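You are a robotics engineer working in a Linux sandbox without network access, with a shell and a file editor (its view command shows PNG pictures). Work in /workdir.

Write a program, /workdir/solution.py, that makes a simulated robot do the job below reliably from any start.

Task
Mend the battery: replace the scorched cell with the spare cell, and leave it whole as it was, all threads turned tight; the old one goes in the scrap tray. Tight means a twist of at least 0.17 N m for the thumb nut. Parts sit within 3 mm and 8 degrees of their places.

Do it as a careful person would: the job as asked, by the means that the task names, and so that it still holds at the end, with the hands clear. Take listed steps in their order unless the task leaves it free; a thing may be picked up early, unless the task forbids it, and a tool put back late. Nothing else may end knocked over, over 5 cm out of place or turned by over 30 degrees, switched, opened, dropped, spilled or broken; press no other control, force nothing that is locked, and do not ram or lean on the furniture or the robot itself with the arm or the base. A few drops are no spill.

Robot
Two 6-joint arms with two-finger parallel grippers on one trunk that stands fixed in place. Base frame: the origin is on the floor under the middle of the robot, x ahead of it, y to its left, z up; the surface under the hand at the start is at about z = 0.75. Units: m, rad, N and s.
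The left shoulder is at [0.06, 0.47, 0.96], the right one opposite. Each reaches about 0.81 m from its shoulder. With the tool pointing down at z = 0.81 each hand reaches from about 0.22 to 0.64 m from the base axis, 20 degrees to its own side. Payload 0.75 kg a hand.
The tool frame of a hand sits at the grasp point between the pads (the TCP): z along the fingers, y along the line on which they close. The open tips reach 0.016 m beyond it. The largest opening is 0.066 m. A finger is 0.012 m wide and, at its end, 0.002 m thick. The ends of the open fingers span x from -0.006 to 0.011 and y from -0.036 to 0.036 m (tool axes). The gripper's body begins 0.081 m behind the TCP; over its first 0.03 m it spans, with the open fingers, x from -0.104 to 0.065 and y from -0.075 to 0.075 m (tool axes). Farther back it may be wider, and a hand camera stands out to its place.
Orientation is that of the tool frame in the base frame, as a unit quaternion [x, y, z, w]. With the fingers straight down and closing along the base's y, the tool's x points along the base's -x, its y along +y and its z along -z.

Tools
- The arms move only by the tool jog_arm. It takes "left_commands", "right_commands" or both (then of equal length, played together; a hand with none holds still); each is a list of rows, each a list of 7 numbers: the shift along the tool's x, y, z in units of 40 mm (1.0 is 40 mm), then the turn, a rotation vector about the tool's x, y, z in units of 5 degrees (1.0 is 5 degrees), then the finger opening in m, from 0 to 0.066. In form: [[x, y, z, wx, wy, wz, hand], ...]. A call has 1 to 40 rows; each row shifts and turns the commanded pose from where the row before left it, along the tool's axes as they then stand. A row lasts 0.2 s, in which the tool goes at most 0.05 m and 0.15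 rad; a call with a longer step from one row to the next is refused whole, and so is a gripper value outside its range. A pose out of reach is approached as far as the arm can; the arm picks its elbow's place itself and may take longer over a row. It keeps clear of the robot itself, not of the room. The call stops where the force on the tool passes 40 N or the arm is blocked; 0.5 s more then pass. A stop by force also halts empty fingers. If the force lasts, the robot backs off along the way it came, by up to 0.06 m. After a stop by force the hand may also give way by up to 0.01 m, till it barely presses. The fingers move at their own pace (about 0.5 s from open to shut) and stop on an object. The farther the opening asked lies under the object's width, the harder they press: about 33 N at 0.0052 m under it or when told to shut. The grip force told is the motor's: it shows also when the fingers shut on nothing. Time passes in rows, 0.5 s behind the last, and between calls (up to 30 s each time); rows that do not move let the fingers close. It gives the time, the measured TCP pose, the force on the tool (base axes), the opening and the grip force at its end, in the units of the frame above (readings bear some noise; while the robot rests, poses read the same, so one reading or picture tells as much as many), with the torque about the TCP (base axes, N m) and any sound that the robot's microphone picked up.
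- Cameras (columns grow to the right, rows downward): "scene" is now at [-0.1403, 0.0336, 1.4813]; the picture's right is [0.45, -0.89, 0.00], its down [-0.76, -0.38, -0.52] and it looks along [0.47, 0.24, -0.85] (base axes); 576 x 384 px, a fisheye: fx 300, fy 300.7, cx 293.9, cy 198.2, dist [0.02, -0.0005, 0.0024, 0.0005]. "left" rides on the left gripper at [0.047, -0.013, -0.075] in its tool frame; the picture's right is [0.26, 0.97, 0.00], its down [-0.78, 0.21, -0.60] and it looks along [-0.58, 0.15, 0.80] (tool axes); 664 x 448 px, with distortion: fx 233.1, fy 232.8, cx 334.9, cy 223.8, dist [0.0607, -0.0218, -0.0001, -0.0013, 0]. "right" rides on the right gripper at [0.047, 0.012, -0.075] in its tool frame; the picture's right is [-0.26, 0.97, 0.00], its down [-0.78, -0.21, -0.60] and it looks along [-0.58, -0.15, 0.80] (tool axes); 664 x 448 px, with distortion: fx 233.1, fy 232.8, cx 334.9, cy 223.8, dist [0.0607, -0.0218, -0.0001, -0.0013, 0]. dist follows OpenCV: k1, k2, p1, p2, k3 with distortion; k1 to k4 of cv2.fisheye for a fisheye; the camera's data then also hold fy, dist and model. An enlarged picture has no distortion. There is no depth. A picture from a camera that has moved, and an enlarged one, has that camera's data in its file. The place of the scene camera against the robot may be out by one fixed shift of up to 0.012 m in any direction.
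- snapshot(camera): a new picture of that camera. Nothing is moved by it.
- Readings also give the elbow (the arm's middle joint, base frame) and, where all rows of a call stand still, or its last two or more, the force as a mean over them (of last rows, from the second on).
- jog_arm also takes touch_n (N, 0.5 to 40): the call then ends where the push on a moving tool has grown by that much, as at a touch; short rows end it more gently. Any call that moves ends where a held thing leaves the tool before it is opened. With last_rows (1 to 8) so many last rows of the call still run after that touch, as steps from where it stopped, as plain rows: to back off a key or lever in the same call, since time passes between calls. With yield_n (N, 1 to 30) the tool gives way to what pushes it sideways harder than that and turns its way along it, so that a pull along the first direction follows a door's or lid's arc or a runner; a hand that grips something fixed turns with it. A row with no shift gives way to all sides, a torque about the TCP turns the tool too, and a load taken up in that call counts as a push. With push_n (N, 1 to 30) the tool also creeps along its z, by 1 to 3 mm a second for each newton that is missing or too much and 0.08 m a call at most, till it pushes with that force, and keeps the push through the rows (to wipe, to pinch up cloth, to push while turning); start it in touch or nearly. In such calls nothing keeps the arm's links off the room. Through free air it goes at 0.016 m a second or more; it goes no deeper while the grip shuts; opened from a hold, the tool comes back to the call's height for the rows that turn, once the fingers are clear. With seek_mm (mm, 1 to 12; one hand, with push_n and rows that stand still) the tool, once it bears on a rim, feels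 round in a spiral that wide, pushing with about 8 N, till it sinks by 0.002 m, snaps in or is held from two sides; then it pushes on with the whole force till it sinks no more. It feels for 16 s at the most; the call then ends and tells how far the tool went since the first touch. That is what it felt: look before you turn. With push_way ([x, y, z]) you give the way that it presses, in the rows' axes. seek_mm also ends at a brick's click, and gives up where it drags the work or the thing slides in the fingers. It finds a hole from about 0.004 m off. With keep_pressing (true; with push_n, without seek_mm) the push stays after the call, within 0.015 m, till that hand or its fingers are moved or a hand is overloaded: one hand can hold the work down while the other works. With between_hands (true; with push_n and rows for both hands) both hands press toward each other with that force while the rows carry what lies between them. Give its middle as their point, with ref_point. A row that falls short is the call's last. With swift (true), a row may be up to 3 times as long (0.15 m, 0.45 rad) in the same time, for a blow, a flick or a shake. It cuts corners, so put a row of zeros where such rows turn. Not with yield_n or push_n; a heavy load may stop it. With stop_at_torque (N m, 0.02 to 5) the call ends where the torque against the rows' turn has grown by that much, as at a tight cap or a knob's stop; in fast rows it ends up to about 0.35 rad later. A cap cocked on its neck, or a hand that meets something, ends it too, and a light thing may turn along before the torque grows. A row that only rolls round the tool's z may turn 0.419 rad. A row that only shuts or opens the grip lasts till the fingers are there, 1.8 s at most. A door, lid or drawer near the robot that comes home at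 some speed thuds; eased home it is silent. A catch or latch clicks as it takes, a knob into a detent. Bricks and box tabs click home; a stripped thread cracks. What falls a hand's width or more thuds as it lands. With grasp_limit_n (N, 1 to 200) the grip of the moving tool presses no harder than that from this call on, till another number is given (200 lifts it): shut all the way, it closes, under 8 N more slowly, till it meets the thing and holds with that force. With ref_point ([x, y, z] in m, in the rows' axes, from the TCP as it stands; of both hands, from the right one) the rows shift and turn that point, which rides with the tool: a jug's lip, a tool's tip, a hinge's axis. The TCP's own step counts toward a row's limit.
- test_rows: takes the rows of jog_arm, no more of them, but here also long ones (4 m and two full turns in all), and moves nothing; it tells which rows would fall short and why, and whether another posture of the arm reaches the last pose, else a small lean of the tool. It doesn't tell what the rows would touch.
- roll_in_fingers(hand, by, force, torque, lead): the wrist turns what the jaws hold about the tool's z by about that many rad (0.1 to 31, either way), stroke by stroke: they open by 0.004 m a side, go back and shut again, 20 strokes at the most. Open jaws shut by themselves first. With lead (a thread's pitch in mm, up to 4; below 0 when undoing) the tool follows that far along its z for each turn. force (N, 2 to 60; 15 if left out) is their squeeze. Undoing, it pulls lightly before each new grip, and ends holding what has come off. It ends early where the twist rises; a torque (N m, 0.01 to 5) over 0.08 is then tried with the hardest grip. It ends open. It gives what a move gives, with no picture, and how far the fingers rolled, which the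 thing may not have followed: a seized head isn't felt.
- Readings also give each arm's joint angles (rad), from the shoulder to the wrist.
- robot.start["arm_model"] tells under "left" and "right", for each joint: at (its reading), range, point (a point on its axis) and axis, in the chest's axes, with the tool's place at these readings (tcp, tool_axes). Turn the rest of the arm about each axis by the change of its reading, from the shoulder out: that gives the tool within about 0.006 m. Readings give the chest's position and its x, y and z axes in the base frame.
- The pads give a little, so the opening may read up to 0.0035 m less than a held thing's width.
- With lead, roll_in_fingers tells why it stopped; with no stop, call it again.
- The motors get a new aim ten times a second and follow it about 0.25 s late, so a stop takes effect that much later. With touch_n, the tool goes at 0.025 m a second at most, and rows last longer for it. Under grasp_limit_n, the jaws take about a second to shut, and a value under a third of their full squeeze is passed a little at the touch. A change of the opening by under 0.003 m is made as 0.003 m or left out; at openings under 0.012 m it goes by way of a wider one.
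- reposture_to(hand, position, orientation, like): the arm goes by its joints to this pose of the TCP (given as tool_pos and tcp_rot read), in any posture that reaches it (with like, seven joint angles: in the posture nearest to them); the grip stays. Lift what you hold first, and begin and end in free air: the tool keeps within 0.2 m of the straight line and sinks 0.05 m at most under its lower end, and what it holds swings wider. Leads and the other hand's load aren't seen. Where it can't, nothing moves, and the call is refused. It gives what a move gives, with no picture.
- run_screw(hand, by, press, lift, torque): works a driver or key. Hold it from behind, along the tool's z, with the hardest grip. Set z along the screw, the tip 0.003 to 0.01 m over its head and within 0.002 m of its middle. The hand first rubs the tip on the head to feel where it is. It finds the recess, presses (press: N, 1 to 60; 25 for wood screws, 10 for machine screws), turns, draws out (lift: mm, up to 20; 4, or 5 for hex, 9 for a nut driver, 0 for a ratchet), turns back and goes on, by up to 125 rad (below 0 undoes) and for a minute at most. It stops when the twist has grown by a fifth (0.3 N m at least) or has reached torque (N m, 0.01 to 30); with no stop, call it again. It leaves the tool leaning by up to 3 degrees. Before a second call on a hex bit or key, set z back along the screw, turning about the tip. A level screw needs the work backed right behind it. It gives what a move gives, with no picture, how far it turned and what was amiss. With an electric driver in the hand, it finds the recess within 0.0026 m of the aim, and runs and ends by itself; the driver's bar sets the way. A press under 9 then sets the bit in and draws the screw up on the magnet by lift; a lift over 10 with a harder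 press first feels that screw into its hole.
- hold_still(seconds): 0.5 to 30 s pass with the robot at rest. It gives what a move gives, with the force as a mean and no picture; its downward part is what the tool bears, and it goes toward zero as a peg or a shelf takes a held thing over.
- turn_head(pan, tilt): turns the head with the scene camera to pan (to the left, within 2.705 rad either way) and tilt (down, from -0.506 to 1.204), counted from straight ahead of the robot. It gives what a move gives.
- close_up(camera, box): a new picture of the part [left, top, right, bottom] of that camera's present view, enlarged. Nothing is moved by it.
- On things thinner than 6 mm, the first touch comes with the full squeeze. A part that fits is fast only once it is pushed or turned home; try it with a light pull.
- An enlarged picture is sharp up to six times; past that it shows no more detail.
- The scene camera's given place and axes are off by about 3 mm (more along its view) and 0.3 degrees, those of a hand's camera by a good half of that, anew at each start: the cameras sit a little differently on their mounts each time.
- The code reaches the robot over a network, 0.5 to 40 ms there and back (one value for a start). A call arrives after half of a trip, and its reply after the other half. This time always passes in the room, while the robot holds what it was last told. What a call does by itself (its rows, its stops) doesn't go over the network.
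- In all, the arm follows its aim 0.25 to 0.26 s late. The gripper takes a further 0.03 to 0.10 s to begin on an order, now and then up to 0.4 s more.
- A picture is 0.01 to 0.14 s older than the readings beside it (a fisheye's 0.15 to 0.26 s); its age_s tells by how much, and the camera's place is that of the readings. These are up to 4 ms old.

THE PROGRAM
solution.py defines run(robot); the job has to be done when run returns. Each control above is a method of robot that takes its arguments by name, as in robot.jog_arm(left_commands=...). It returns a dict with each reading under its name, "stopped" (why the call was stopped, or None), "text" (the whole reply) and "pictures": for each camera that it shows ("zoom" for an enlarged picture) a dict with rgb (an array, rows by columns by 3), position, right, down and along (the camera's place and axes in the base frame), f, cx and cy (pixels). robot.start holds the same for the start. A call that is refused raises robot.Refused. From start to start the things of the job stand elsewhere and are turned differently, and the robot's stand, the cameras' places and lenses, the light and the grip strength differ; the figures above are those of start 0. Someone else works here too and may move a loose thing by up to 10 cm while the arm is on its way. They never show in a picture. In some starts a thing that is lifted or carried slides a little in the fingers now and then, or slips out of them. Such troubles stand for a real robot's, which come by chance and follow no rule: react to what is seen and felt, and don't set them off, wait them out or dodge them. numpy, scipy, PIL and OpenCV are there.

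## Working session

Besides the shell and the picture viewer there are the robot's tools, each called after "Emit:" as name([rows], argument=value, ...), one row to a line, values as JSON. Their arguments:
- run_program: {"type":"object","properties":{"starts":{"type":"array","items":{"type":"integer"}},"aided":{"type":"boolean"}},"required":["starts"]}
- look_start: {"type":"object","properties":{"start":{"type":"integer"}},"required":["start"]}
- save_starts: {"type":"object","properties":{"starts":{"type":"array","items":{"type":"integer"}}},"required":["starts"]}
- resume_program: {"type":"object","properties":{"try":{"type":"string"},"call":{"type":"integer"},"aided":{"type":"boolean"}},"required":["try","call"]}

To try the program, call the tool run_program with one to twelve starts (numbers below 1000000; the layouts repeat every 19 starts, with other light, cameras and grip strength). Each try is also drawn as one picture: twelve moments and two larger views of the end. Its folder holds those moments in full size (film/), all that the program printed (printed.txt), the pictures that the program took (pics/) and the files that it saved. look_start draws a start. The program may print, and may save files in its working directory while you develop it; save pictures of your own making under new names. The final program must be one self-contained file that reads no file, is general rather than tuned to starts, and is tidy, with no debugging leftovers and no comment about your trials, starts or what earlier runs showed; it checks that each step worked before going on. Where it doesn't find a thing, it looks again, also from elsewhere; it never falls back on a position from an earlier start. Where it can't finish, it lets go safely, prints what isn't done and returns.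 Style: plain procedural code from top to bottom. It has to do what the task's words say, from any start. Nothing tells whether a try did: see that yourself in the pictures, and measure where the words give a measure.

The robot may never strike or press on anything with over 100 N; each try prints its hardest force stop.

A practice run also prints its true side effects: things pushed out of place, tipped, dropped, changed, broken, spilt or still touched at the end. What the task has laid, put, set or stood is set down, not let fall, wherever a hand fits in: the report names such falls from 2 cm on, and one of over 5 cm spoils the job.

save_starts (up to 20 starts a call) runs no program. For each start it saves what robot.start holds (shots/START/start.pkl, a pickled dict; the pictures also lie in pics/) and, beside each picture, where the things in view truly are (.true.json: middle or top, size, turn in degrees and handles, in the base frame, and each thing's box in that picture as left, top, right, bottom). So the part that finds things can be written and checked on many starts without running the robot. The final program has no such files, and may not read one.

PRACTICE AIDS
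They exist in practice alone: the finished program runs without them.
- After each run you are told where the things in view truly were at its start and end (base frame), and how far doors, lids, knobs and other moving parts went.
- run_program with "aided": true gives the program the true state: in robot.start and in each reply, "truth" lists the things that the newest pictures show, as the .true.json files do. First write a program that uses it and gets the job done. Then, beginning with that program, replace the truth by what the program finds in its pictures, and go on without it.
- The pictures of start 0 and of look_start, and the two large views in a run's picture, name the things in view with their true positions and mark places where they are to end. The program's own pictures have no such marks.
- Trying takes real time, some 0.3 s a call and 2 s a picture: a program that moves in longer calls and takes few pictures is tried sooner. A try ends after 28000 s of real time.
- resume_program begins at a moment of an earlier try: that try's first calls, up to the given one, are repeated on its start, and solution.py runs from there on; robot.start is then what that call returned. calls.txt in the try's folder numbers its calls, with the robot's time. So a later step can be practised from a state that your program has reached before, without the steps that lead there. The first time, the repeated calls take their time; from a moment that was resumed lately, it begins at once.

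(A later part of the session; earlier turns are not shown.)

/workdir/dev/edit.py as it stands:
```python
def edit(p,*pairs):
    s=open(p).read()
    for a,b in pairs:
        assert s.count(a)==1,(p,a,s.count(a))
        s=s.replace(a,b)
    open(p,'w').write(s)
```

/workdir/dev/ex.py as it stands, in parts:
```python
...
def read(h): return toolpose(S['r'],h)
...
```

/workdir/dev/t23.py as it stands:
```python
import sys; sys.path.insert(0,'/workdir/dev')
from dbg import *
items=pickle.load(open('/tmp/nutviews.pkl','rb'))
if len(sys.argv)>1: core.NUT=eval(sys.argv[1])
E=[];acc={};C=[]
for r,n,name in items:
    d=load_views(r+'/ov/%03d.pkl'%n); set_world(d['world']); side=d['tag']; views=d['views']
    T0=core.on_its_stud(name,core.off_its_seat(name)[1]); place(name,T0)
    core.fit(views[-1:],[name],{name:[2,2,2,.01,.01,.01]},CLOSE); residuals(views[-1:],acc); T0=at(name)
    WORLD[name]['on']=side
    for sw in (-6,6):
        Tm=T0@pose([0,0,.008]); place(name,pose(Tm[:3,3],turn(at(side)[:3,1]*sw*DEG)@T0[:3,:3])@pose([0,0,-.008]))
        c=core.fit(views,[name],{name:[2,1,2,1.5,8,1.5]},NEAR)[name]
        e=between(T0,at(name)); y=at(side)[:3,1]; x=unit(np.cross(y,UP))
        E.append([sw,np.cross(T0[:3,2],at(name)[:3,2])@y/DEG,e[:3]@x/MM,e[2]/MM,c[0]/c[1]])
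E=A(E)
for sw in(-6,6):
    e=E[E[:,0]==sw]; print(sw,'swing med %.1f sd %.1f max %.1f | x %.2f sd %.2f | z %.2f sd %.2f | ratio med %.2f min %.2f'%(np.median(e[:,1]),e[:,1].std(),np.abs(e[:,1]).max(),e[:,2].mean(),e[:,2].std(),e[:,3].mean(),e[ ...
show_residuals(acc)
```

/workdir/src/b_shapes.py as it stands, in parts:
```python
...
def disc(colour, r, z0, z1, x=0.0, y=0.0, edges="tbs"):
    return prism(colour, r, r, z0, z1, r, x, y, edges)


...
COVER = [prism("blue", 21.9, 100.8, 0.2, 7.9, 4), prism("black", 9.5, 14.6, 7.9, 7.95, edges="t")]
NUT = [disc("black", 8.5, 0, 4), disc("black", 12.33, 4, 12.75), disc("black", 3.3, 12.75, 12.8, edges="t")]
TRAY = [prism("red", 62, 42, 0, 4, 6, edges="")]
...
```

View /workdir/pics/m.png

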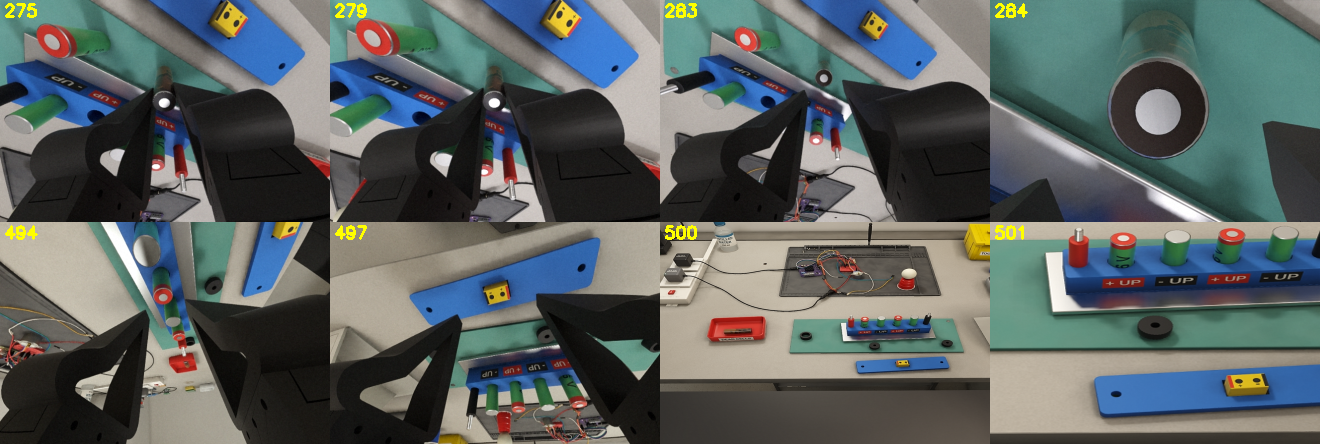

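```bash
cd /workdir && export OMP_NUM_THREADS=1 && python - <<'EOF'
exec(open('dev/edit.py').read())
edit('src/b_shapes.py',('''NUT = [disc("black", 8.5, 0, 4), disc("black", 12.33, 4, 12.75), disc("black", 3.3, 12.75, 12.8, edges="t")]''',
'''NUT = [disc("black", 8.5, 0, 4), disc("black", 12.33, 4, 12.75), disc("black", 3.3, -0.05, 12.8, edges="tb")]'''))
EOF
python dev/t23.py | head -2; sed -n 14,23p dev/dry.py | cut -c1-220; /tmp/dry1.sh 028_start74; cmp solution.py dev/sol_job.py
```

```text
-6 swing med -3.4 sd 1.6 max 7.8 | x 0.65 sd 0.28 | z -0.47 sd 0.19 | ratio med 1.00 min 0.97
6 swing med -0.0 sd 0.9 max 2.2 | x 0.08 sd 0.14 | z -0.23 sd 0.12 | ratio med 1.00 min 0.96
    def jog_arm(s,left_commands=None,right_commands=None,stop_at_torque=None,**k):
        h='left' if left_commands else 'right'; tq=0; s.t+=0.5
        for r in left_commands or right_commands:
            r=A(r); assert np.linalg.norm(r[:3])*0.04<0.0501 and (np.linalg.norm(r[3:6])*5*DEG<0.1501 or abs(r[3])+abs(r[4])==0),r
            T0=s.T[h]; s.T[h]=T0@pose(r[:3]*0.04,turn(r[3:6]*5*DEG)); s.t+=0.2
            n=s.near(h); s.gap[h]=r[6] or WIDTH[WORLD[n]['kind']]-0.001
            if r[6]==0 and n in NUTS and WORLD[n]['on']=='holder':
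                s.turn[n]=min(s.turn.get(n,0)+between(T0,s.T[h])[5],5.1*2*np.pi); tq=max(0,-s.turn[n]/DEG*0.011)
                if stop_at_torque and tq>stop_at_torque: return s.reply('torque',tq)
        return s.reply(None,tq)
028_start74:   File "core_used.py", line 564, in roll   File "core_used.py", line 498, in play core.Mishap: the right arm was torque 
```

```bash
cd /workdir && wc -l src/*.py && cat src/a_base.py src/b_shapes.py
```

```text
  107 src/a_base.py
   71 src/b_shapes.py
  235 src/c_fit.py
  159 src/d_arm.py
  116 src/e_room.py
  201 src/f_see.py
  227 src/g_survey.py
  132 src/h_plan.py
  158 src/i_handle.py
  122 src/j_nuts.py
  135 src/k_job.py
 1663 total
"""Mends the battery pack: swaps its scorched cell for the spare one and closes the pack again.

The program keeps a model of the things (WORLD) and lays it over the pictures, edge on edge.
That tells where each thing is, and where a hand truly is, which its readings only roughly do.
"""
from itertools import chain

import cv2
import numpy as np
from scipy.spatial.transform import Rotation

A = np.array
MM = 0.001
DEG = np.pi / 180
UP = A([0.0, 0.0, 1.0])

WORLD = {}  # name -> pose "T", "shape" and, if it rides on another thing or a hand, "on"
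ARMS = {}  # side -> commanded pose and opening, and what is known of that arm's errors
NOW = {}  # the robot and its latest readings


class Mishap(Exception):
    """A step did not go as planned, so the things have to be looked at anew."""


# ---------------------------------------------------------------- poses

def unit(v):
    return v / np.maximum(np.linalg.norm(v, axis=-1, keepdims=True), 1e-12)


def turn(vector):
    return Rotation.from_rotvec(np.asarray(vector, float)).as_matrix()


def turn_of(R):
    return Rotation.from_matrix(R).as_rotvec()


def about_y(angle):
    return A([[np.cos(angle), 0, np.sin(angle)], [0, 1, 0], [-np.sin(angle), 0, np.cos(angle)]])


def about_z(angle):
    return A([[np.cos(angle), -np.sin(angle), 0], [np.sin(angle), np.cos(angle), 0], [0, 0, 1]])


def pose(p=(0, 0, 0), R=np.eye(3)):
    T = np.eye(4)
    T[:3, :3], T[:3, 3] = R, p
    return T


NOWHERE = pose([0, 0, 9])


def inv(T):
    return pose(-T[:3, :3].T @ T[:3, 3], T[:3, :3].T)


def carry(T, X):
    return np.asarray(X, float) @ T[:3, :3].T + T[:3, 3]


def nudge(T, d):
    """T shifted by d[:3] and turned about its own origin by d[3:], both in base axes."""
    return pose(T[:3, 3] + d[:3], turn(d[3:]) @ T[:3, :3])


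def between(T0, T1):
    return np.r_[T1[:3, 3] - T0[:3, 3], turn_of(T1[:3, :3] @ T0[:3, :3].T)]


def above(T, height):
    return pose(T[:3, 3] + height * UP, T[:3, :3])


def heading(v):
    return np.arctan2(v[1], v[0])


def at(name):
    return WORLD[name]["T"]


def family(name):
    """The thing and all that it rides on."""
    return [name] + (family(WORLD[name]["on"]) if WORLD[name].get("on") else [])


def riders(name):
    return [other for other in WORLD if name in family(other)]


def load(side):
    return [name for name in WORLD if WORLD[name].get("on") == side]


def place(name, T):
    """Gives a thing a new pose in the model, and takes along what rides on it."""
    shift = T @ inv(at(name))
    for other in riders(name):
        moved = shift @ at(other)
        u, _, v = np.linalg.svd(moved[:3, :3])
        WORLD[other]["T"] = pose(moved[:3, 3], u @ v)


# ---------------------------------------------------------------- shapes of the things (mm)

def prism(colour, hx, hy, z0, z1, r=0.0, x=0.0, y=0.0, edges="tbs"):
    """An upright block with rounded corners. edges: whether its top, bottom and sides are sought."""
    steps = 8 if r >= 3 else 4 if r else 0
    ring = []
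    for k, (sx, sy) in enumerate([(1, 1), (-1, 1), (-1, -1), (1, -1)]):
        for a in np.linspace(0, np.pi / 2, steps + 1) + k * np.pi / 2:
            ring.append([x + sx * (hx - r) + r * np.cos(a), y + sy * (hy - r) + r * np.sin(a)])
    ring = A(ring) * MM
    ring = ring[np.linalg.norm(np.roll(ring, -1, 0) - ring, axis=1) > 1e-6]
    side = np.roll(ring, -1, 0) - ring
    length = np.linalg.norm(side, axis=1)
    along = np.c_[unit(side), np.zeros(len(ring))]
    normals = np.r_[np.cross(along, UP), [UP, -UP]]
    ends = np.cumsum(length)
    count = int(ends[-1] / np.clip(ends[-1] / 48, 1 * MM, 4 * MM))
    way = (np.arange(count) + 0.5) * ends[-1] / count
    k = np.searchsorted(ends, way)
    rim = ring[k] + along[k, :2] * (way - ends[k] + length[k])[:, None]
    levels = [z for z, name in ((z1, "t"), (z0, "b")) if name in edges]
    return dict(colour=colour, ring=ring, normals=normals, z=(z0 * MM, z1 * MM), r=r * MM, sides="s" in edges,
                limits=np.r_[np.sum(normals[:-2, :2] * ring, 1), z1 * MM, -z0 * MM],
                middle=A([x, y, (z0 + z1) / 2]) * MM, half=A([hx, hy, (z1 - z0) / 2]) * MM,
                points=np.concatenate([np.zeros((0, 3))] + [np.c_[rim, np.full(count, z * MM)] for z in levels]),
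                tangents=np.tile(along[k], (len(levels), 1)))


def disc(colour, r, z0, z1, x=0.0, y=0.0, edges="tbs"):
    return prism(colour, r, r, z0, z1, r, x, y, edges)


TABLE_TOP, MAT_TOP = 0.75, 0.756
SLOTS = (57, 19, -19, -57)
POSTS = (88, -88)
CELLS = ("first cell", "second cell", "third cell", "fourth cell")
NUTS = {"nut on the red post": POSTS[0], "nut on the black post": POSTS[1]}
SLOT_FLOOR, SLOT_TOP, POST_TOP, COVER_TOP, STUD_TOP = 9.7, 37.9, 75, 85, 91
CELL_LENGTH, CELL_RADIUS = 65, 9
SMALL = ("cell", "nut")  # the kinds of things that are small and glossy

MAT = [prism("teal", 74.8, 199.8, -6, 0, 2), disc("black", 14, 0, 14, -10, 165),
       disc("hole", 10, 14, 14.05, -10, 165, edges="")]
# The sides of the holder's steel plate mirror the mat.
HOLDER = [prism("teal", 41.4, 109.4, 0, 7.6, edges=""), prism("any", 41.4, 109.4, 7.6, 7.7, edges="t"),
          prism("blue", 20, 97.9, 7.7, SLOT_TOP, 3, edges="ts"),
          disc("red", 6.9, SLOT_TOP, POST_TOP, y=POSTS[0]), disc("black", 6.9, SLOT_TOP, POST_TOP, y=POSTS[1])]
HOLDER += [disc("hole", 3, POST_TOP, STUD_TOP, y=y, edges="") for y in POSTS]
HOLDER += [prism(("red", "black")[k % 2], 0.05, 15, 18, 33.8, x=-20.05, y=y) for k, y in enumerate(SLOTS)]
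HOLDER += [disc("black", 9.7, SLOT_TOP, SLOT_TOP + 0.05, y=y, edges="t") for y in SLOTS]
BOARD = [prism("green", 15, 98, 0, 2), prism("yellow", 7.9, 12.7, 2, 22.1)]
BOARD += [disc("any", 2.6, 22.1, 22.15, y=y, edges="t") for y in (6, -6)]
BOARD += [prism("any", 7, 1.25, 22.1, 22.15, y=y, edges="t") for y in (11.6, -11.6)]
COVER = [prism("blue", 21.9, 100.8, 0.2, 7.9, 4), prism("black", 9.5, 14.6, 7.9, 7.95, edges="t")]
NUT = [disc("black", 8.5, 0, 4), disc("black", 12.33, 4, 12.75), disc("black", 3.3, -0.05, 12.8, edges="tb")]
TRAY = [prism("red", 62, 42, 0, 4, 6, edges="")]
TRAY += [prism("red", 58, 1.5, 4, 28, y=y, edges="t") for y in (43.5, -43.5)]
TRAY += [prism("red", 1.5, 38, 4, 28, x=x, edges="t") for x in (63.5, -63.5)]
TRAY += [disc("hole", 6, 4, 28, x, y, edges="") for x in (59, -59) for y in (39, -39)]
# What the hands keep out of, seen from the mat: the leaflet beyond its end and the bench gear behind it.
SURROUNDINGS = [prism("any", 160, 250, -6, 270, x=10, y=-469), prism("any", 150, 700, -6, 90, x=350)]
PLATFORM = [prism("any", 200, 700, 0, 835, x=-22)]  # the robot's own, in the base frame


def cell_shape(scorched=False):
    """A cell about its middle, with its plus end towards z."""
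    body, band, button = ("brown", "brown", "white") if scorched else ("green", "red", "any")
    return [disc(body, CELL_RADIUS, -32.3, 25.7), disc(band, CELL_RADIUS, 25.7, 31.6),
            disc(button, 4.3, 31.6, 32.4, edges="t"), disc("any", CELL_RADIUS - 0.1, -32.4, -32.3, edges="")]
```

```bash
cd /workdir && cat src/c_fit.py
```

```text
# ---------------------------------------------------------------- laying the model over a picture

COLOURS = ["any", "blue", "teal", "green", "yellow", "red", "black", "brown", "white"]


def ramp(v, low, high):
    return np.clip((v - low) / (high - low), 0, 1)


def colour_maps(rgb):
    """How much each pixel looks like each of COLOURS, from 0 to 1."""
    hue, sat, val = cv2.split(cv2.cvtColor(rgb / np.float32(255), cv2.COLOR_RGB2HSV))
    sat = sat * val / (val + 0.04)

    def near(middle, full, none):
        return ramp(np.abs((hue - middle + 180) % 360 - 180), none, full)

    black = ramp(val, 0.42, 0.3) * ramp(sat * val, 0.13, 0.07)
    return np.stack([0 * hue,
                     near(217, 16, 28) * ramp(sat, 0.35, 0.55),
                     near(167, 13, 22) * ramp(sat, 0.17, 0.28),
                     near(126, 22, 34) * ramp(sat, 0.25, 0.4),
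                     near(52, 12, 22) * ramp(sat, 0.4, 0.6),
                     near(2, 14, 26) * ramp(sat, 0.3, 0.5) * ramp(val, 0.12, 0.22),
                     black,
                     np.maximum(black, near(29, 9, 16) * ramp(sat, 0.14, 0.24) * ramp(val, 0.7, 0.6)),
                     ramp(val, 0.35, 0.5) * ramp(sat, 0.3, 0.18)], -1)


def pixels(view, C):
    """Pixels of points given in the camera's frame."""
    depth = np.maximum(C[..., 2], 1e-4)
    x, y = C[..., 0] / depth, C[..., 1] / depth
    r2 = x * x + y * y
    if view.get("model") == "fisheye":
        r = np.sqrt(r2) + 1e-12
        a = np.arctan(r)
        s = a * (1 + sum(k * a ** (2 * i + 2) for i, k in enumerate(view["dist"]))) / r
        x, y = x * s, y * s
    elif view.get("model") == "radial":
        k1, k2, p1, p2, k3 = view["dist"]
        r2 = np.minimum(r2, 3.3)
        s = 1 + k1 * r2 + k2 * r2 ** 2 + k3 * r2 ** 3
        x, y = x * s + 2 * p1 * x * y + p2 * (r2 + 2 * x * x), y * s + p1 * (r2 + 2 * y * y) + 2 * p2 * x * y
    return np.stack([view["f"] * x + view["cx"], view.get("fy", view["f"]) * y + view["cy"]], -1)


def camera_pose(view):
    return at(view["node"]) @ view["mount"]


def project(view, X):
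    return pixels(view, carry(inv(camera_pose(view)), X))


def cast(names, eye, rays):
    """What the rays meet first: its distance, its colour and its number among all pieces."""
    depth = np.full(len(rays), 9.0)
    colour = np.zeros(len(rays), int)
    which = np.full(len(rays), -1)
    number = -1
    for name in names:
        back = inv(at(name))
        o, d = carry(back, eye), rays @ back[:3, :3].T
        for piece in WORLD[name]["shape"]:
            number += 1
            to = piece["middle"] - o
            near = np.flatnonzero(to @ to - (d @ to) ** 2 < piece["half"] @ piece["half"])
            slope = d[near] @ piece["normals"].T + 1e-12
            s = (piece["limits"] - piece["normals"] @ o) / slope
            first = np.where(slope < 0, s, -9).max(1)
            hit = (first < np.where(slope > 0, s, 9).min(1)) & (first > 0) & (first < depth[near])
            depth[near[hit]] = first[hit]
            colour[near[hit]] = COLOURS.index(piece["colour"]) if piece["colour"] in COLOURS else -1
            which[near[hit]] = number
    return depth, colour, which


def edge_points(view, used):
    """Points on the edges of the used things that this view should show, with the colours beside them."""
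    names = [n for n in WORLD if WORLD[n].get("shape")]
    C = camera_pose(view)
    eye = C[:3, 3]
    X, along, owner, own = [np.zeros((0, 3))], [np.zeros((0, 3))], [], []
    number = -1
    for name in names:
        T = at(name)
        o = carry(inv(T), eye)
        for piece in WORLD[name]["shape"]:
            number += 1
            if name not in used:
                continue
            points, tangents = piece["points"], piece["tangents"]
            if piece["sides"]:
                facing = piece["normals"][:-2] @ o > piece["limits"][:-2]
                z0, z1 = piece["z"]
                count = max(2, int((z1 - z0) / (2 * MM)))
                heights = z0 + (np.arange(count) + 0.5) * (z1 - z0) / count
                for corner in piece["ring"][facing != np.roll(facing, 1)]:
                    points = np.r_[points, np.c_[np.tile(corner, (count, 1)), heights]]
                    tangents = np.r_[tangents, np.tile(UP, (count, 1))]
            X.append(carry(T, points))
            along.append(tangents @ T[:3, :3].T)
            owner += [name] * len(points)
            own += [number] * len(points)
    X, along, owner, own = np.concatenate(X), np.concatenate(along), A(owner), A(own)
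    local = carry(inv(C), X)
    u = pixels(view, local)
    height, width = view["rgb"].shape[:2]
    keep = (local[:, 2] > 0.01) & (u.min(1) > 4) & (u[:, 0] < width - 5) & (u[:, 1] < height - 5)
    keep &= np.linalg.norm(np.cross(unit(X - eye), along), axis=1) > 0.2
    if "free" in view:
        keep[keep] = view["free"][u[keep, 1].astype(int), u[keep, 0].astype(int)] > 0
    X, along, owner, own, u = X[keep], along[keep], owner[keep], own[keep], u[keep]
    far = np.linalg.norm(X - eye, axis=1)
    across = unit(np.cross(X - eye, along))
    scale = np.linalg.norm(project(view, X + 1e-4 * across) - u, axis=1) / 1e-4
    grain = np.maximum(1, scale * 0.3 * MM)
    aside = across * (np.sqrt(grain) / scale)[:, None]
    rays = np.concatenate([unit(X + k * aside - eye) for k in (-2.5, -0.4, 0.4, 2.5)])
    depth, colour, which = (v.reshape(4, -1) for v in cast(names, eye, rays))
    glossy = A([WORLD[name]["kind"] in SMALL and view["close"] for name in owner], bool)
    # A nut is black all over, but seen large it shows its rim and its hole, which tell how it leans.
    crease = glossy & np.isin(owner, list(NUTS)) & (scale * MM > 2) & (view["node"] in ARMS)
    keep = (colour[0] == colour[1]) & (colour[2] == colour[3]) & (colour.min(0) >= 0)
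    keep &= (colour[1] != colour[2]) | crease
    keep &= ((which[1] == own) | (which[2] == own)) & (np.maximum(depth[1], depth[2]) > far - 2 * MM)
    keep &= (which[1] == own) | (depth[1] > far - 2 * MM)
    keep &= (which[2] == own) | (depth[2] > far - 2 * MM)
    return dict(X=X[keep], along=along[keep], across=across[keep], owner=owner[keep], own=own[keep],
                before=colour[1, keep], after=colour[2, keep], grain=grain[keep], glossy=glossy[keep])


def find_edges(view, marks, reach):
    """Looks for each edge point within reach steps across its edge; gives the lines found."""
    X = marks["X"]
    u = project(view, X)
    t = unit(project(view, X + 1e-4 * marks["along"]) - u)
    n = np.c_[-t[:, 1], t[:, 0]]
    n *= np.sign(np.sum(n * (project(view, X + 1e-4 * marks["across"]) - u), 1))[:, None]
    if not len(X):
        return dict(marks, u=u, n=n, found=np.zeros(0, bool))
    pace = np.sqrt(marks["grain"])[:, None]
    steps = np.arange(-reach - 4, reach + 5)
    grid = u[:, None] + steps[None, :, None] * (pace * n)[:, None]
    strip = sum(cv2.remap(view["rgb"], np.float32(grid + k * (pace * t)[:, None]), None, cv2.INTER_LINEAR,
                          borderMode=cv2.BORDER_REPLICATE) for k in (-1, 0, 1)) / 3
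    maps, rows, size = colour_maps(strip), np.arange(len(X)), 2 * reach + 1

    def sides(values):
        return [sum(values[:, k + j:k + j + size] for j in range(3)) / 3 for k in (1, 5)]

    lead = maps[rows, :, marks["before"]] - maps[rows, :, marks["after"]]
    score = np.subtract(*sides(lead)) / ((marks["before"] > 0).astype(float) + (marks["after"] > 0))[:, None]
    # A colour in deep shade passes for black too; there the darker side is the black one.
    black, brown = COLOURS.index("black"), COLOURS.index("brown")
    darker = -np.subtract(*sides(np.log(strip.max(-1) + 10)))
    for colour, blackness, sign in zip((marks["before"], marks["after"]), sides(maps[..., black]), (1, -1)):
        score = np.maximum(score, np.isin(colour, (black, brown))[:, None] * blackness * 0.9 * np.tanh(4 * sign * darker))
    # The rim of a glossy thing mirrors what lies beyond it; there the sharpest step is the edge.
    level = np.log(strip + 10)
    step = np.linalg.norm(1.5 * (level[:, 5:-3] - level[:, 3:-5]) - 0.5 * (level[:, 7:-1] - level[:, 1:-7]), axis=-1)
    score = np.where(marks["glossy"][:, None], 0.5 * np.maximum(score, 0) + 0.8 * step / (step + 0.06), score)
    best = np.argmax(score - 0.25 * np.abs(steps[4:-4]) / max(reach, 4), 1)
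    found = score[rows, best] > 0.5
    for _ in range(2):
        part = strip[rows[:, None], best[:, None] + np.arange(1, 8)]
        first, last = part[:, :2].mean(1), part[:, -2:].mean(1)
        contrast = np.sum((last - first) ** 2, 1) + 1e-6
        share = np.sum((part[:, 1:-1] - first[:, None]) * (last - first)[:, None], 2) / contrast[:, None]
        fine = np.clip(2.5 - share.sum(1), -2, 2)
        shift = best - reach + fine
        best = np.clip(np.round(best + fine).astype(int), 0, size - 1)
    return dict(marks, u=u + shift[:, None] * pace * n, n=n, found=found & (contrast > np.where(marks["glossy"], 5, 10) ** 2))


def slopes(view, lines, free):
    """How far each edge point misses its line, in grains, and how that changes as the free things move."""
    X = np.zeros((len(lines["owner"]), 3))
    for name in set(lines["owner"]):
        mine = lines["owner"] == name
        X[mine] = carry(at(name), lines["local"][mine])
    u, n = project(view, X), lines["n"] / lines["grain"][:, None]
    miss = np.sum((u - lines["u"]) * n, 1)
    g = np.stack([np.sum((project(view, X + 1e-5 * e) - u) * n, 1) / 1e-5 for e in np.eye(3)], 1)
    J = np.zeros((len(X), 6 * len(free)))
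    for k, name in enumerate(free):
        sign = np.isin(lines["owner"], riders(name)) - float(name in family(view["node"]))
        J[:, 6 * k:6 * k + 6] = sign[:, None] * np.c_[g, np.cross(X - at(name)[:3, 3], g)]
    return miss, J


def fit(views, used, free, reaches=(12, 6, 3, 3)):
    """Moves the free things till the edges of the used ones lie where the views show them.

    free gives each one's spread: three in mm and three in degrees, in the axes of what carries it.
    Gives, for each used thing, how many of its edge points were found in place and how many were sought."""
    def carrier(name):
        return at(WORLD[name]["on"]) if WORLD[name].get("on") else np.eye(4)

    first = {name: inv(carrier(name)) @ at(name) for name in free}
    for reach in reaches:
        every = []
        for view in views:
            lines = find_edges(view, edge_points(view, used), reach)
            lines["local"] = np.zeros_like(lines["X"])
            for name in set(lines["owner"]):
                mine = lines["owner"] == name
                lines["local"][mine] = carry(inv(at(name)), lines["X"][mine])
            every.append(lines)
        for width in np.geomspace(reach, max(reach / 5, 0.7), 5):
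            H, b = np.zeros((6 * len(free),) * 2), np.zeros(6 * len(free))
            for view, lines in zip(views, every):
                lines["miss"], J = slopes(view, lines, free)
                w = lines["found"] / (1 + (lines["miss"] / width) ** 2) ** 2 / max(1, width) ** 2
                H += J.T @ (J * w[:, None])
                b -= J.T @ (w * lines["miss"])
            for k, (name, spread) in enumerate(free.items()):
                T0 = carrier(name) @ first[name]
                axes = np.kron(np.eye(2), carrier(name)[:3, :3])
                W = axes @ np.diag((A(spread) * np.repeat([MM, DEG], 3)) ** -2.0) @ axes.T
                H[6 * k:6 * k + 6, 6 * k:6 * k + 6] += W
                b[6 * k:6 * k + 6] -= W @ between(T0, at(name))
            step = np.linalg.solve(H, b).reshape(-1, 6)
            for name, d in sorted(zip(free, step), key=lambda item: -len(family(item[0]))):
                place(name, nudge(at(name), d))
    tally = {}
    for name in used:
        good = sum(np.sum((l["owner"] == name) & l["found"] & (np.abs(l["miss"]) < 2)) for l in every)
        tally[name] = (int(good), int(sum(np.sum(l["owner"] == name) for l in every)))
    for view, lines in zip(views, every):
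        view["lines"] = lines
    return tally
```

```bash
cd /workdir && cat src/d_arm.py src/e_room.py
```

```text
# ---------------------------------------------------------------- the arms

SIDES = ("right", "left")
OTHER = {"right": "left", "left": "right"}
SHOULDER = {"left": A([0.06, 0.47, 0.96]), "right": A([0.06, -0.47, 0.96])}
UPPER_ARM, FOREARM, HAND = 0.30594, 0.3, 0.1997
LOWEST = A([-120, -40, 34, -125, 16, -169]) * DEG
HIGHEST = A([120, 76, 150, 125, 119, 169]) * DEG
OPEN = 0.066
YAWS = np.arange(-180, 180, 15) * DEG


def tool(point, yaw, tilt=0.0, pad=(0, 0, 0)):
    """The hand over a point, with pad (mm, its own axes) on it. It leans towards yaw, its camera's far side."""
    R = about_z(yaw) @ about_y(np.pi + tilt)
    return pose(point - R @ pad * MM, R)


def forward(side, q):
    upper = about_z(q[0]) @ about_y(q[1])
    fore = upper @ about_y(q[2])
    R = fore @ about_z(q[3]) @ about_y(q[4]) @ about_z(q[5])
    return pose(SHOULDER[side] + UPPER_ARM * upper[:, 2] + FOREARM * fore[:, 2] + HAND * R[:, 2], R)


def joints(side, T):
    w = T[:3, 3] - HAND * T[:3, 2] - SHOULDER[side]
    elbow = np.arccos(np.clip((w @ w - UPPER_ARM ** 2 - FOREARM ** 2) / (2 * UPPER_ARM * FOREARM), -1, 1))
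    lean = np.arctan2(np.hypot(*w[:2]), w[2]) - np.arctan2(np.sin(elbow), UPPER_ARM / FOREARM + np.cos(elbow))
    M = (about_z(heading(w)) @ about_y(lean + elbow)).T @ T[:3, :3]
    return A([heading(w), lean, elbow, heading(M[:, 2]), np.arccos(min(M[2, 2], 1)), np.arctan2(M[2, 1], -M[2, 0])])


def true_pose(side, q):
    """Where the hand truly is at these joint readings."""
    return nudge(forward(side, q + ARMS[side]["offsets"]), ARMS[side]["error"])


def joints_for(side, T):
    """The joint readings at which the hand truly is at T."""
    return joints(side, nudge(T, -ARMS[side]["error"])) - ARMS[side]["offsets"]


def in_reach(side, T):
    q = joints_for(side, T)
    return np.all((LOWEST < q) & (q < HIGHEST))


def reading(side):
    return pose(NOW[side + "_tool_pos"], Rotation.from_quat(NOW[side + "_tcp_rot"]).as_matrix())


def note(reply):
    NOW.update(reply)
    for side in SIDES:
        place(side, true_pose(side, joints(side, reading(side))))


def calibrate(side):
    """Takes the hand's pose in the model as true, and finds the joint offsets that best explain all such poses."""
    arm, q = ARMS[side], joints(side, reading(side))
    slope = A([between(reading(side), forward(side, q + 1e-6 * e)) / 1e-6 for e in np.eye(6)]).T
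    equations = np.c_[slope, np.eye(6, 3), between(reading(side), at(side))]
    arm["seen"][tuple(np.round(q / (20 * DEG)))] = equations / np.repeat([1 * MM, 0.3 * DEG], 3)[:, None]
    every = np.concatenate([*arm["seen"].values(), np.eye(9, 10) / np.repeat([2 * DEG, 8 * MM], [6, 3])[:, None]])
    arm["offsets"] = np.linalg.lstsq(every[:, :9], every[:, 9], rcond=None)[0][:6]
    arm["error"] = between(forward(side, q + arm["offsets"]), at(side))


def lag(side, q, way):
    """How far each joint stays from its command while it turns in the given way: sag and friction."""
    out = UPPER_ARM * np.sin(q[1]) + FOREARM * np.sin(q[1] + q[2])
    friction = A([0.13, 0.35 + 1.75 * out, 0.3, 0.1, 0.17, 0.1])
    return ARMS[side]["bias"] + (A([0, 3 * out - 0.85, 0, 0, 0, 0]) - way * friction) * DEG


def play(side, rows, **options):
    """Plays rows and one at rest. Tells whether they ran to their end, rather than into a stop at a torque."""
    rows = [[*map(float, row), float(ARMS[side]["gap"])] for row in rows + [np.zeros(6)]]
    for first in range(0, len(rows), 40):
        note(NOW["robot"].jog_arm(**{side + "_commands": rows[first:first + 40]}, **options))
        if NOW["stopped"]:
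            ARMS[side]["aim"] = reading(side)
            if "torque grew" not in NOW["stopped"]:
                raise Mishap(f"the {side} arm was {NOW['stopped']}")
            return False
    return True


def rows_to(side, q, way):
    """The rows that bring the joints to q when they turn in the given way."""
    T0, T = ARMS[side]["aim"], forward(side, q - lag(side, q, way))
    ARMS[side]["aim"] = T
    shift, spin = T[:3, 3] - T0[:3, 3], turn_of(T0[:3, :3].T @ T[:3, :3])
    count = int(max(np.linalg.norm(shift) / 0.048, np.linalg.norm(spin) / 0.147)) + 1
    return [np.r_[shift @ T0[:3, :3] @ turn(spin * k / count) / 0.04, spin / (5 * DEG)] / count for k in range(count)]


def line(side, q0, q1, pace):
    """Joint angles along the straight line from q0 to q1, the wrist rolling within its range."""
    T0, T1 = forward(side, q0), forward(side, q1)
    shift, spin = T1[:3, 3] - T0[:3, 3], np.cross(T0[:3, 2], T1[:3, 2])
    spin = unit(spin) * np.arctan2(np.linalg.norm(spin), T0[:3, 2] @ T1[:3, 2])
    count = int(max(np.linalg.norm(shift) / pace, np.hypot(np.linalg.norm(spin), q1[5] - q0[5]) / 0.125)) + 1
    return [np.r_[joints(side, pose(T0[:3, 3] + s * shift, turn(s * spin) @ T0[:3, :3]))[:5],
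                  q0[5] + s * (q1[5] - q0[5])] for s in np.arange(1, count + 1) / count]


def path(side, goals, pace):
    steps = [joints(side, reading(side))]
    for goal in goals:
        steps += line(side, steps[-1], joints_for(side, goal), pace)
    return steps


def move(side, *goals, pace=0.025, touching=False, **options):
    """Takes the hand through the goals, making up for the joints' lag, which it learns in free air."""
    steps = path(side, goals, pace)
    rows, way = [], np.zeros(6)
    for before, q in zip(steps, steps[1:]):
        way = np.clip(way + (q - before) / (0.1 * DEG), -1, 1)
        rows += rows_to(side, q, way)
    done = play(side, rows, **options)
    if done and np.linalg.norm(between(reading(side), forward(side, steps[-1]))[:3]) > 0.022:
        q = joints(side, reading(side))
        ARMS[side]["aim"] = forward(side, q - lag(side, q, 0))
        raise Mishap(f"the {side} arm fell short")
    if done and not touching:
        ARMS[side]["bias"] += np.clip(0.4 * (joints(side, reading(side)) - steps[-1]), -0.5 * DEG, 0.5 * DEG)
    return done


def settle(side, T, across=0.7, along=1.5, tries=6):
    """Moves to T till the hand is within so many mm of it, across and along the upright."""
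    for _ in range(tries):
        miss = between(at(side), T)
        if np.hypot(*miss[:2]) < across * MM and abs(miss[2]) < along * MM and np.linalg.norm(miss[3:]) < 0.8 * DEG:
            break
        move(side, T, pace=0.01)


def rest(side, down=0.0):
    """Takes the strain off the joints, so that they stay where they are or only lean down by so much."""
    play(side, rows_to(side, joints_for(side, above(at(side), -down)), 0))


def roll(side, angle, step=0.41, **options):
    """Rolls the hand, which points down, about itself: anticlockwise from above."""
    count = int(abs(angle) / step) + 1
    ARMS[side]["aim"] = ARMS[side]["aim"] @ pose(R=about_z(-angle))
    return play(side, [A([0, 0, 0, 0, 0, -angle / count / (5 * DEG)])] * count, **options)


def grip(side, gap):
    ARMS[side]["gap"] = gap
    play(side, [])
    return NOW[side + "_finger_gap"]


# ---------------------------------------------------------------- keeping clear

# Cross sections (z, x from, x to, y from, y to) in mm: a finger from its inner face, and the parts of the body.
FINGER = [(16, -3, 10, 0, 3), (-8, -10, 15, 0, 13), (-25, -16, 25, 0, 22), (-45, -20, 31, 0, 27), (-81, -20, 25, 0, 27)]
BODY = [[(-81, -35, 35, -75, 75), (-112, -35, 35, -75, 75)], [(-81, -104, 65, -28, 28), (-140, -104, 40, -28, 28)],
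        [(-63, 35, 60, -25, 25), (-81, 35, 60, -25, 25)], [(-112, -40, 40, -40, 40), (-230, -40, 40, -40, 40)]]
MARGINS = A([[-80, -25, 0], [12, 9, 4]]) * MM  # the room that the hand needs, by the place along it


def skin(sections, spacing):
    """Points on the surface through these cross sections."""
    points = []
    for first, last in zip(A(sections, float), A(sections[1:], float)):
        for z, x0, x1, y0, y1 in np.linspace(first, last, int(abs(last[0] - first[0]) / spacing) + 2):
            xs, ys = (np.linspace(a, b, int((b - a) / spacing) + 2) for a, b in ((x0, x1), (y0, y1)))
            points += [(x, y, z) for x in xs for y in ys if z == sections[0][0] or x in (x0, x1) or y in (y0, y1)]
    return A(points) * MM


FINGER_SKIN = skin(FINGER, 9)
BODY_SKIN = np.concatenate([skin(part, 18) for part in BODY])


def fingers(gap):
    one = FINGER_SKIN + [0, gap / 2, 0]
    return np.r_[one, one * [1, -1, 1]]


def outline(name):
    """Points on a thing and on what rides on it, in its own frame."""
    points = [np.zeros((0, 3))]
    for other in riders(name):
        for piece in WORLD[other].get("shape", []):
            rim = piece["points"][::2, :2]
            heights = np.linspace(*piece["z"], int(piece["half"][2] / (5 * MM)) + 2)
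            points += [carry(inv(at(name)) @ at(other), np.c_[rim, np.full(len(rim), z)]) for z in heights]
    return np.concatenate(points)


def distance(X, skip=()):
    """How near each point comes to the things that stand about or to the space under them."""
    nearest = np.full(len(X), 1.0)
    low, high = X.min(0), X.max(0)
    for name, thing in WORLD.items():
        if name in skip or family(name)[-1] in SIDES:
            continue
        for piece in thing.get("shape", []) + thing.get("solid", []):
            middle = carry(thing["T"], piece["middle"])
            if piece["half"].min() < 0.1 * MM or \
                    np.linalg.norm(middle - np.clip(middle, low, high)) > np.linalg.norm(piece["half"]) + 0.04:
                continue
            out = np.abs((X - middle) @ thing["T"][:3, :3]) - piece["half"]
            if abs(thing["T"][2, 2]) > 0.99:
                out[X[:, 2] < middle[2], 2] = 0
            flat = np.linalg.norm(np.maximum(out[:, :2] + piece["r"], 0), axis=1) - piece["r"]
            nearest = np.minimum(nearest, np.hypot(np.maximum(flat, 0), np.maximum(out[:, 2], 0)))
    return nearest


def room(X, skip=()):
    return min(distance(X, skip).min(), X[:, 2].min() - TABLE_TOP)


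def crowding(side, T, gap, skip=()):
    """How hemmed in the hand is at T, the things to skip aside; infinite if it has no room or does not reach.

    After setbacks less room will do."""
    if not in_reach(side, T) or joints_for(side, above(T, 0.04))[2] < 22 * DEG:
        return np.inf
    points = np.r_[BODY_SKIN, fingers(gap)]
    X = carry(above(T, 0.003), points)
    needed = np.interp(points[:, 2], *MARGINS) * (1 - 0.12 * NOW["setbacks"])
    spare = np.minimum(distance(X, skip), X[:, 2] - TABLE_TOP) - needed
    return 0.005 / (spare[points[:, 2] < -0.01].min() + 0.002) if spare.min() > 0 else np.inf


def strain(side, T):
    """How awkward a pose is for an arm: a leaning hand, a stretched elbow, a straight or twisted wrist."""
    q = joints_for(side, T)
    if not np.all((LOWEST < q) & (q < HIGHEST)):
        return np.inf
    return (np.arccos(min(-T[2, 2], 1)) / (30 * DEG) + max(0, 55 - q[2] / DEG) / 15 + max(0, 30 - q[4] / DEG) / 15
            + (q[3] ** 2 + q[5] ** 2) / 6)


def travel(side, goal):
    """Takes the hand up, over and down to the goal, no higher than it and its load need."""
    X = np.r_[BODY_SKIN, fingers(NOW[side + "_finger_gap"]), fingers(ARMS[side]["gap"]), outline(side)]
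    for height in np.arange(0, 0.32, 0.02):
        level = min(at(side)[2, 3], goal[2, 3]) + height
        tops = [pose([*T[:2, 3], max(level, T[2, 3])], T[:3, :3]) for T in (at(side), goal)]
        tops = [drawn_in(side, T) for T in tops]
        steps = line(side, joints_for(side, tops[0]), joints_for(side, tops[1]), 0.015)
        if all(room(carry(true_pose(side, q), X)) > 0.018 for q in steps):
            move(side, tops[0], tops[0], tops[1], tops[1], goal)
            return
    raise RuntimeError(f"the {side} hand has no free way")


def drawn_in(side, T):
    """T, brought towards the shoulder if the arm would be stretched out there."""
    while joints_for(side, T)[2] < 22 * DEG:
        T = pose(T[:3, 3] + 0.005 * unit((SHOULDER[side] - T[:3, 3]) * [1, 1, 0]), T[:3, :3])
    return T


def parked(side, swing=35 * DEG):
    yaw = swing if side == "right" else -swing
    return tool(SHOULDER[side] + about_z(yaw) @ [0.24, 0, 0.13], yaw)


def park(side):
    if np.linalg.norm(at(side)[:3, 3] - parked(side)[:3, 3]) > 0.03:
        travel(side, parked(side))
```

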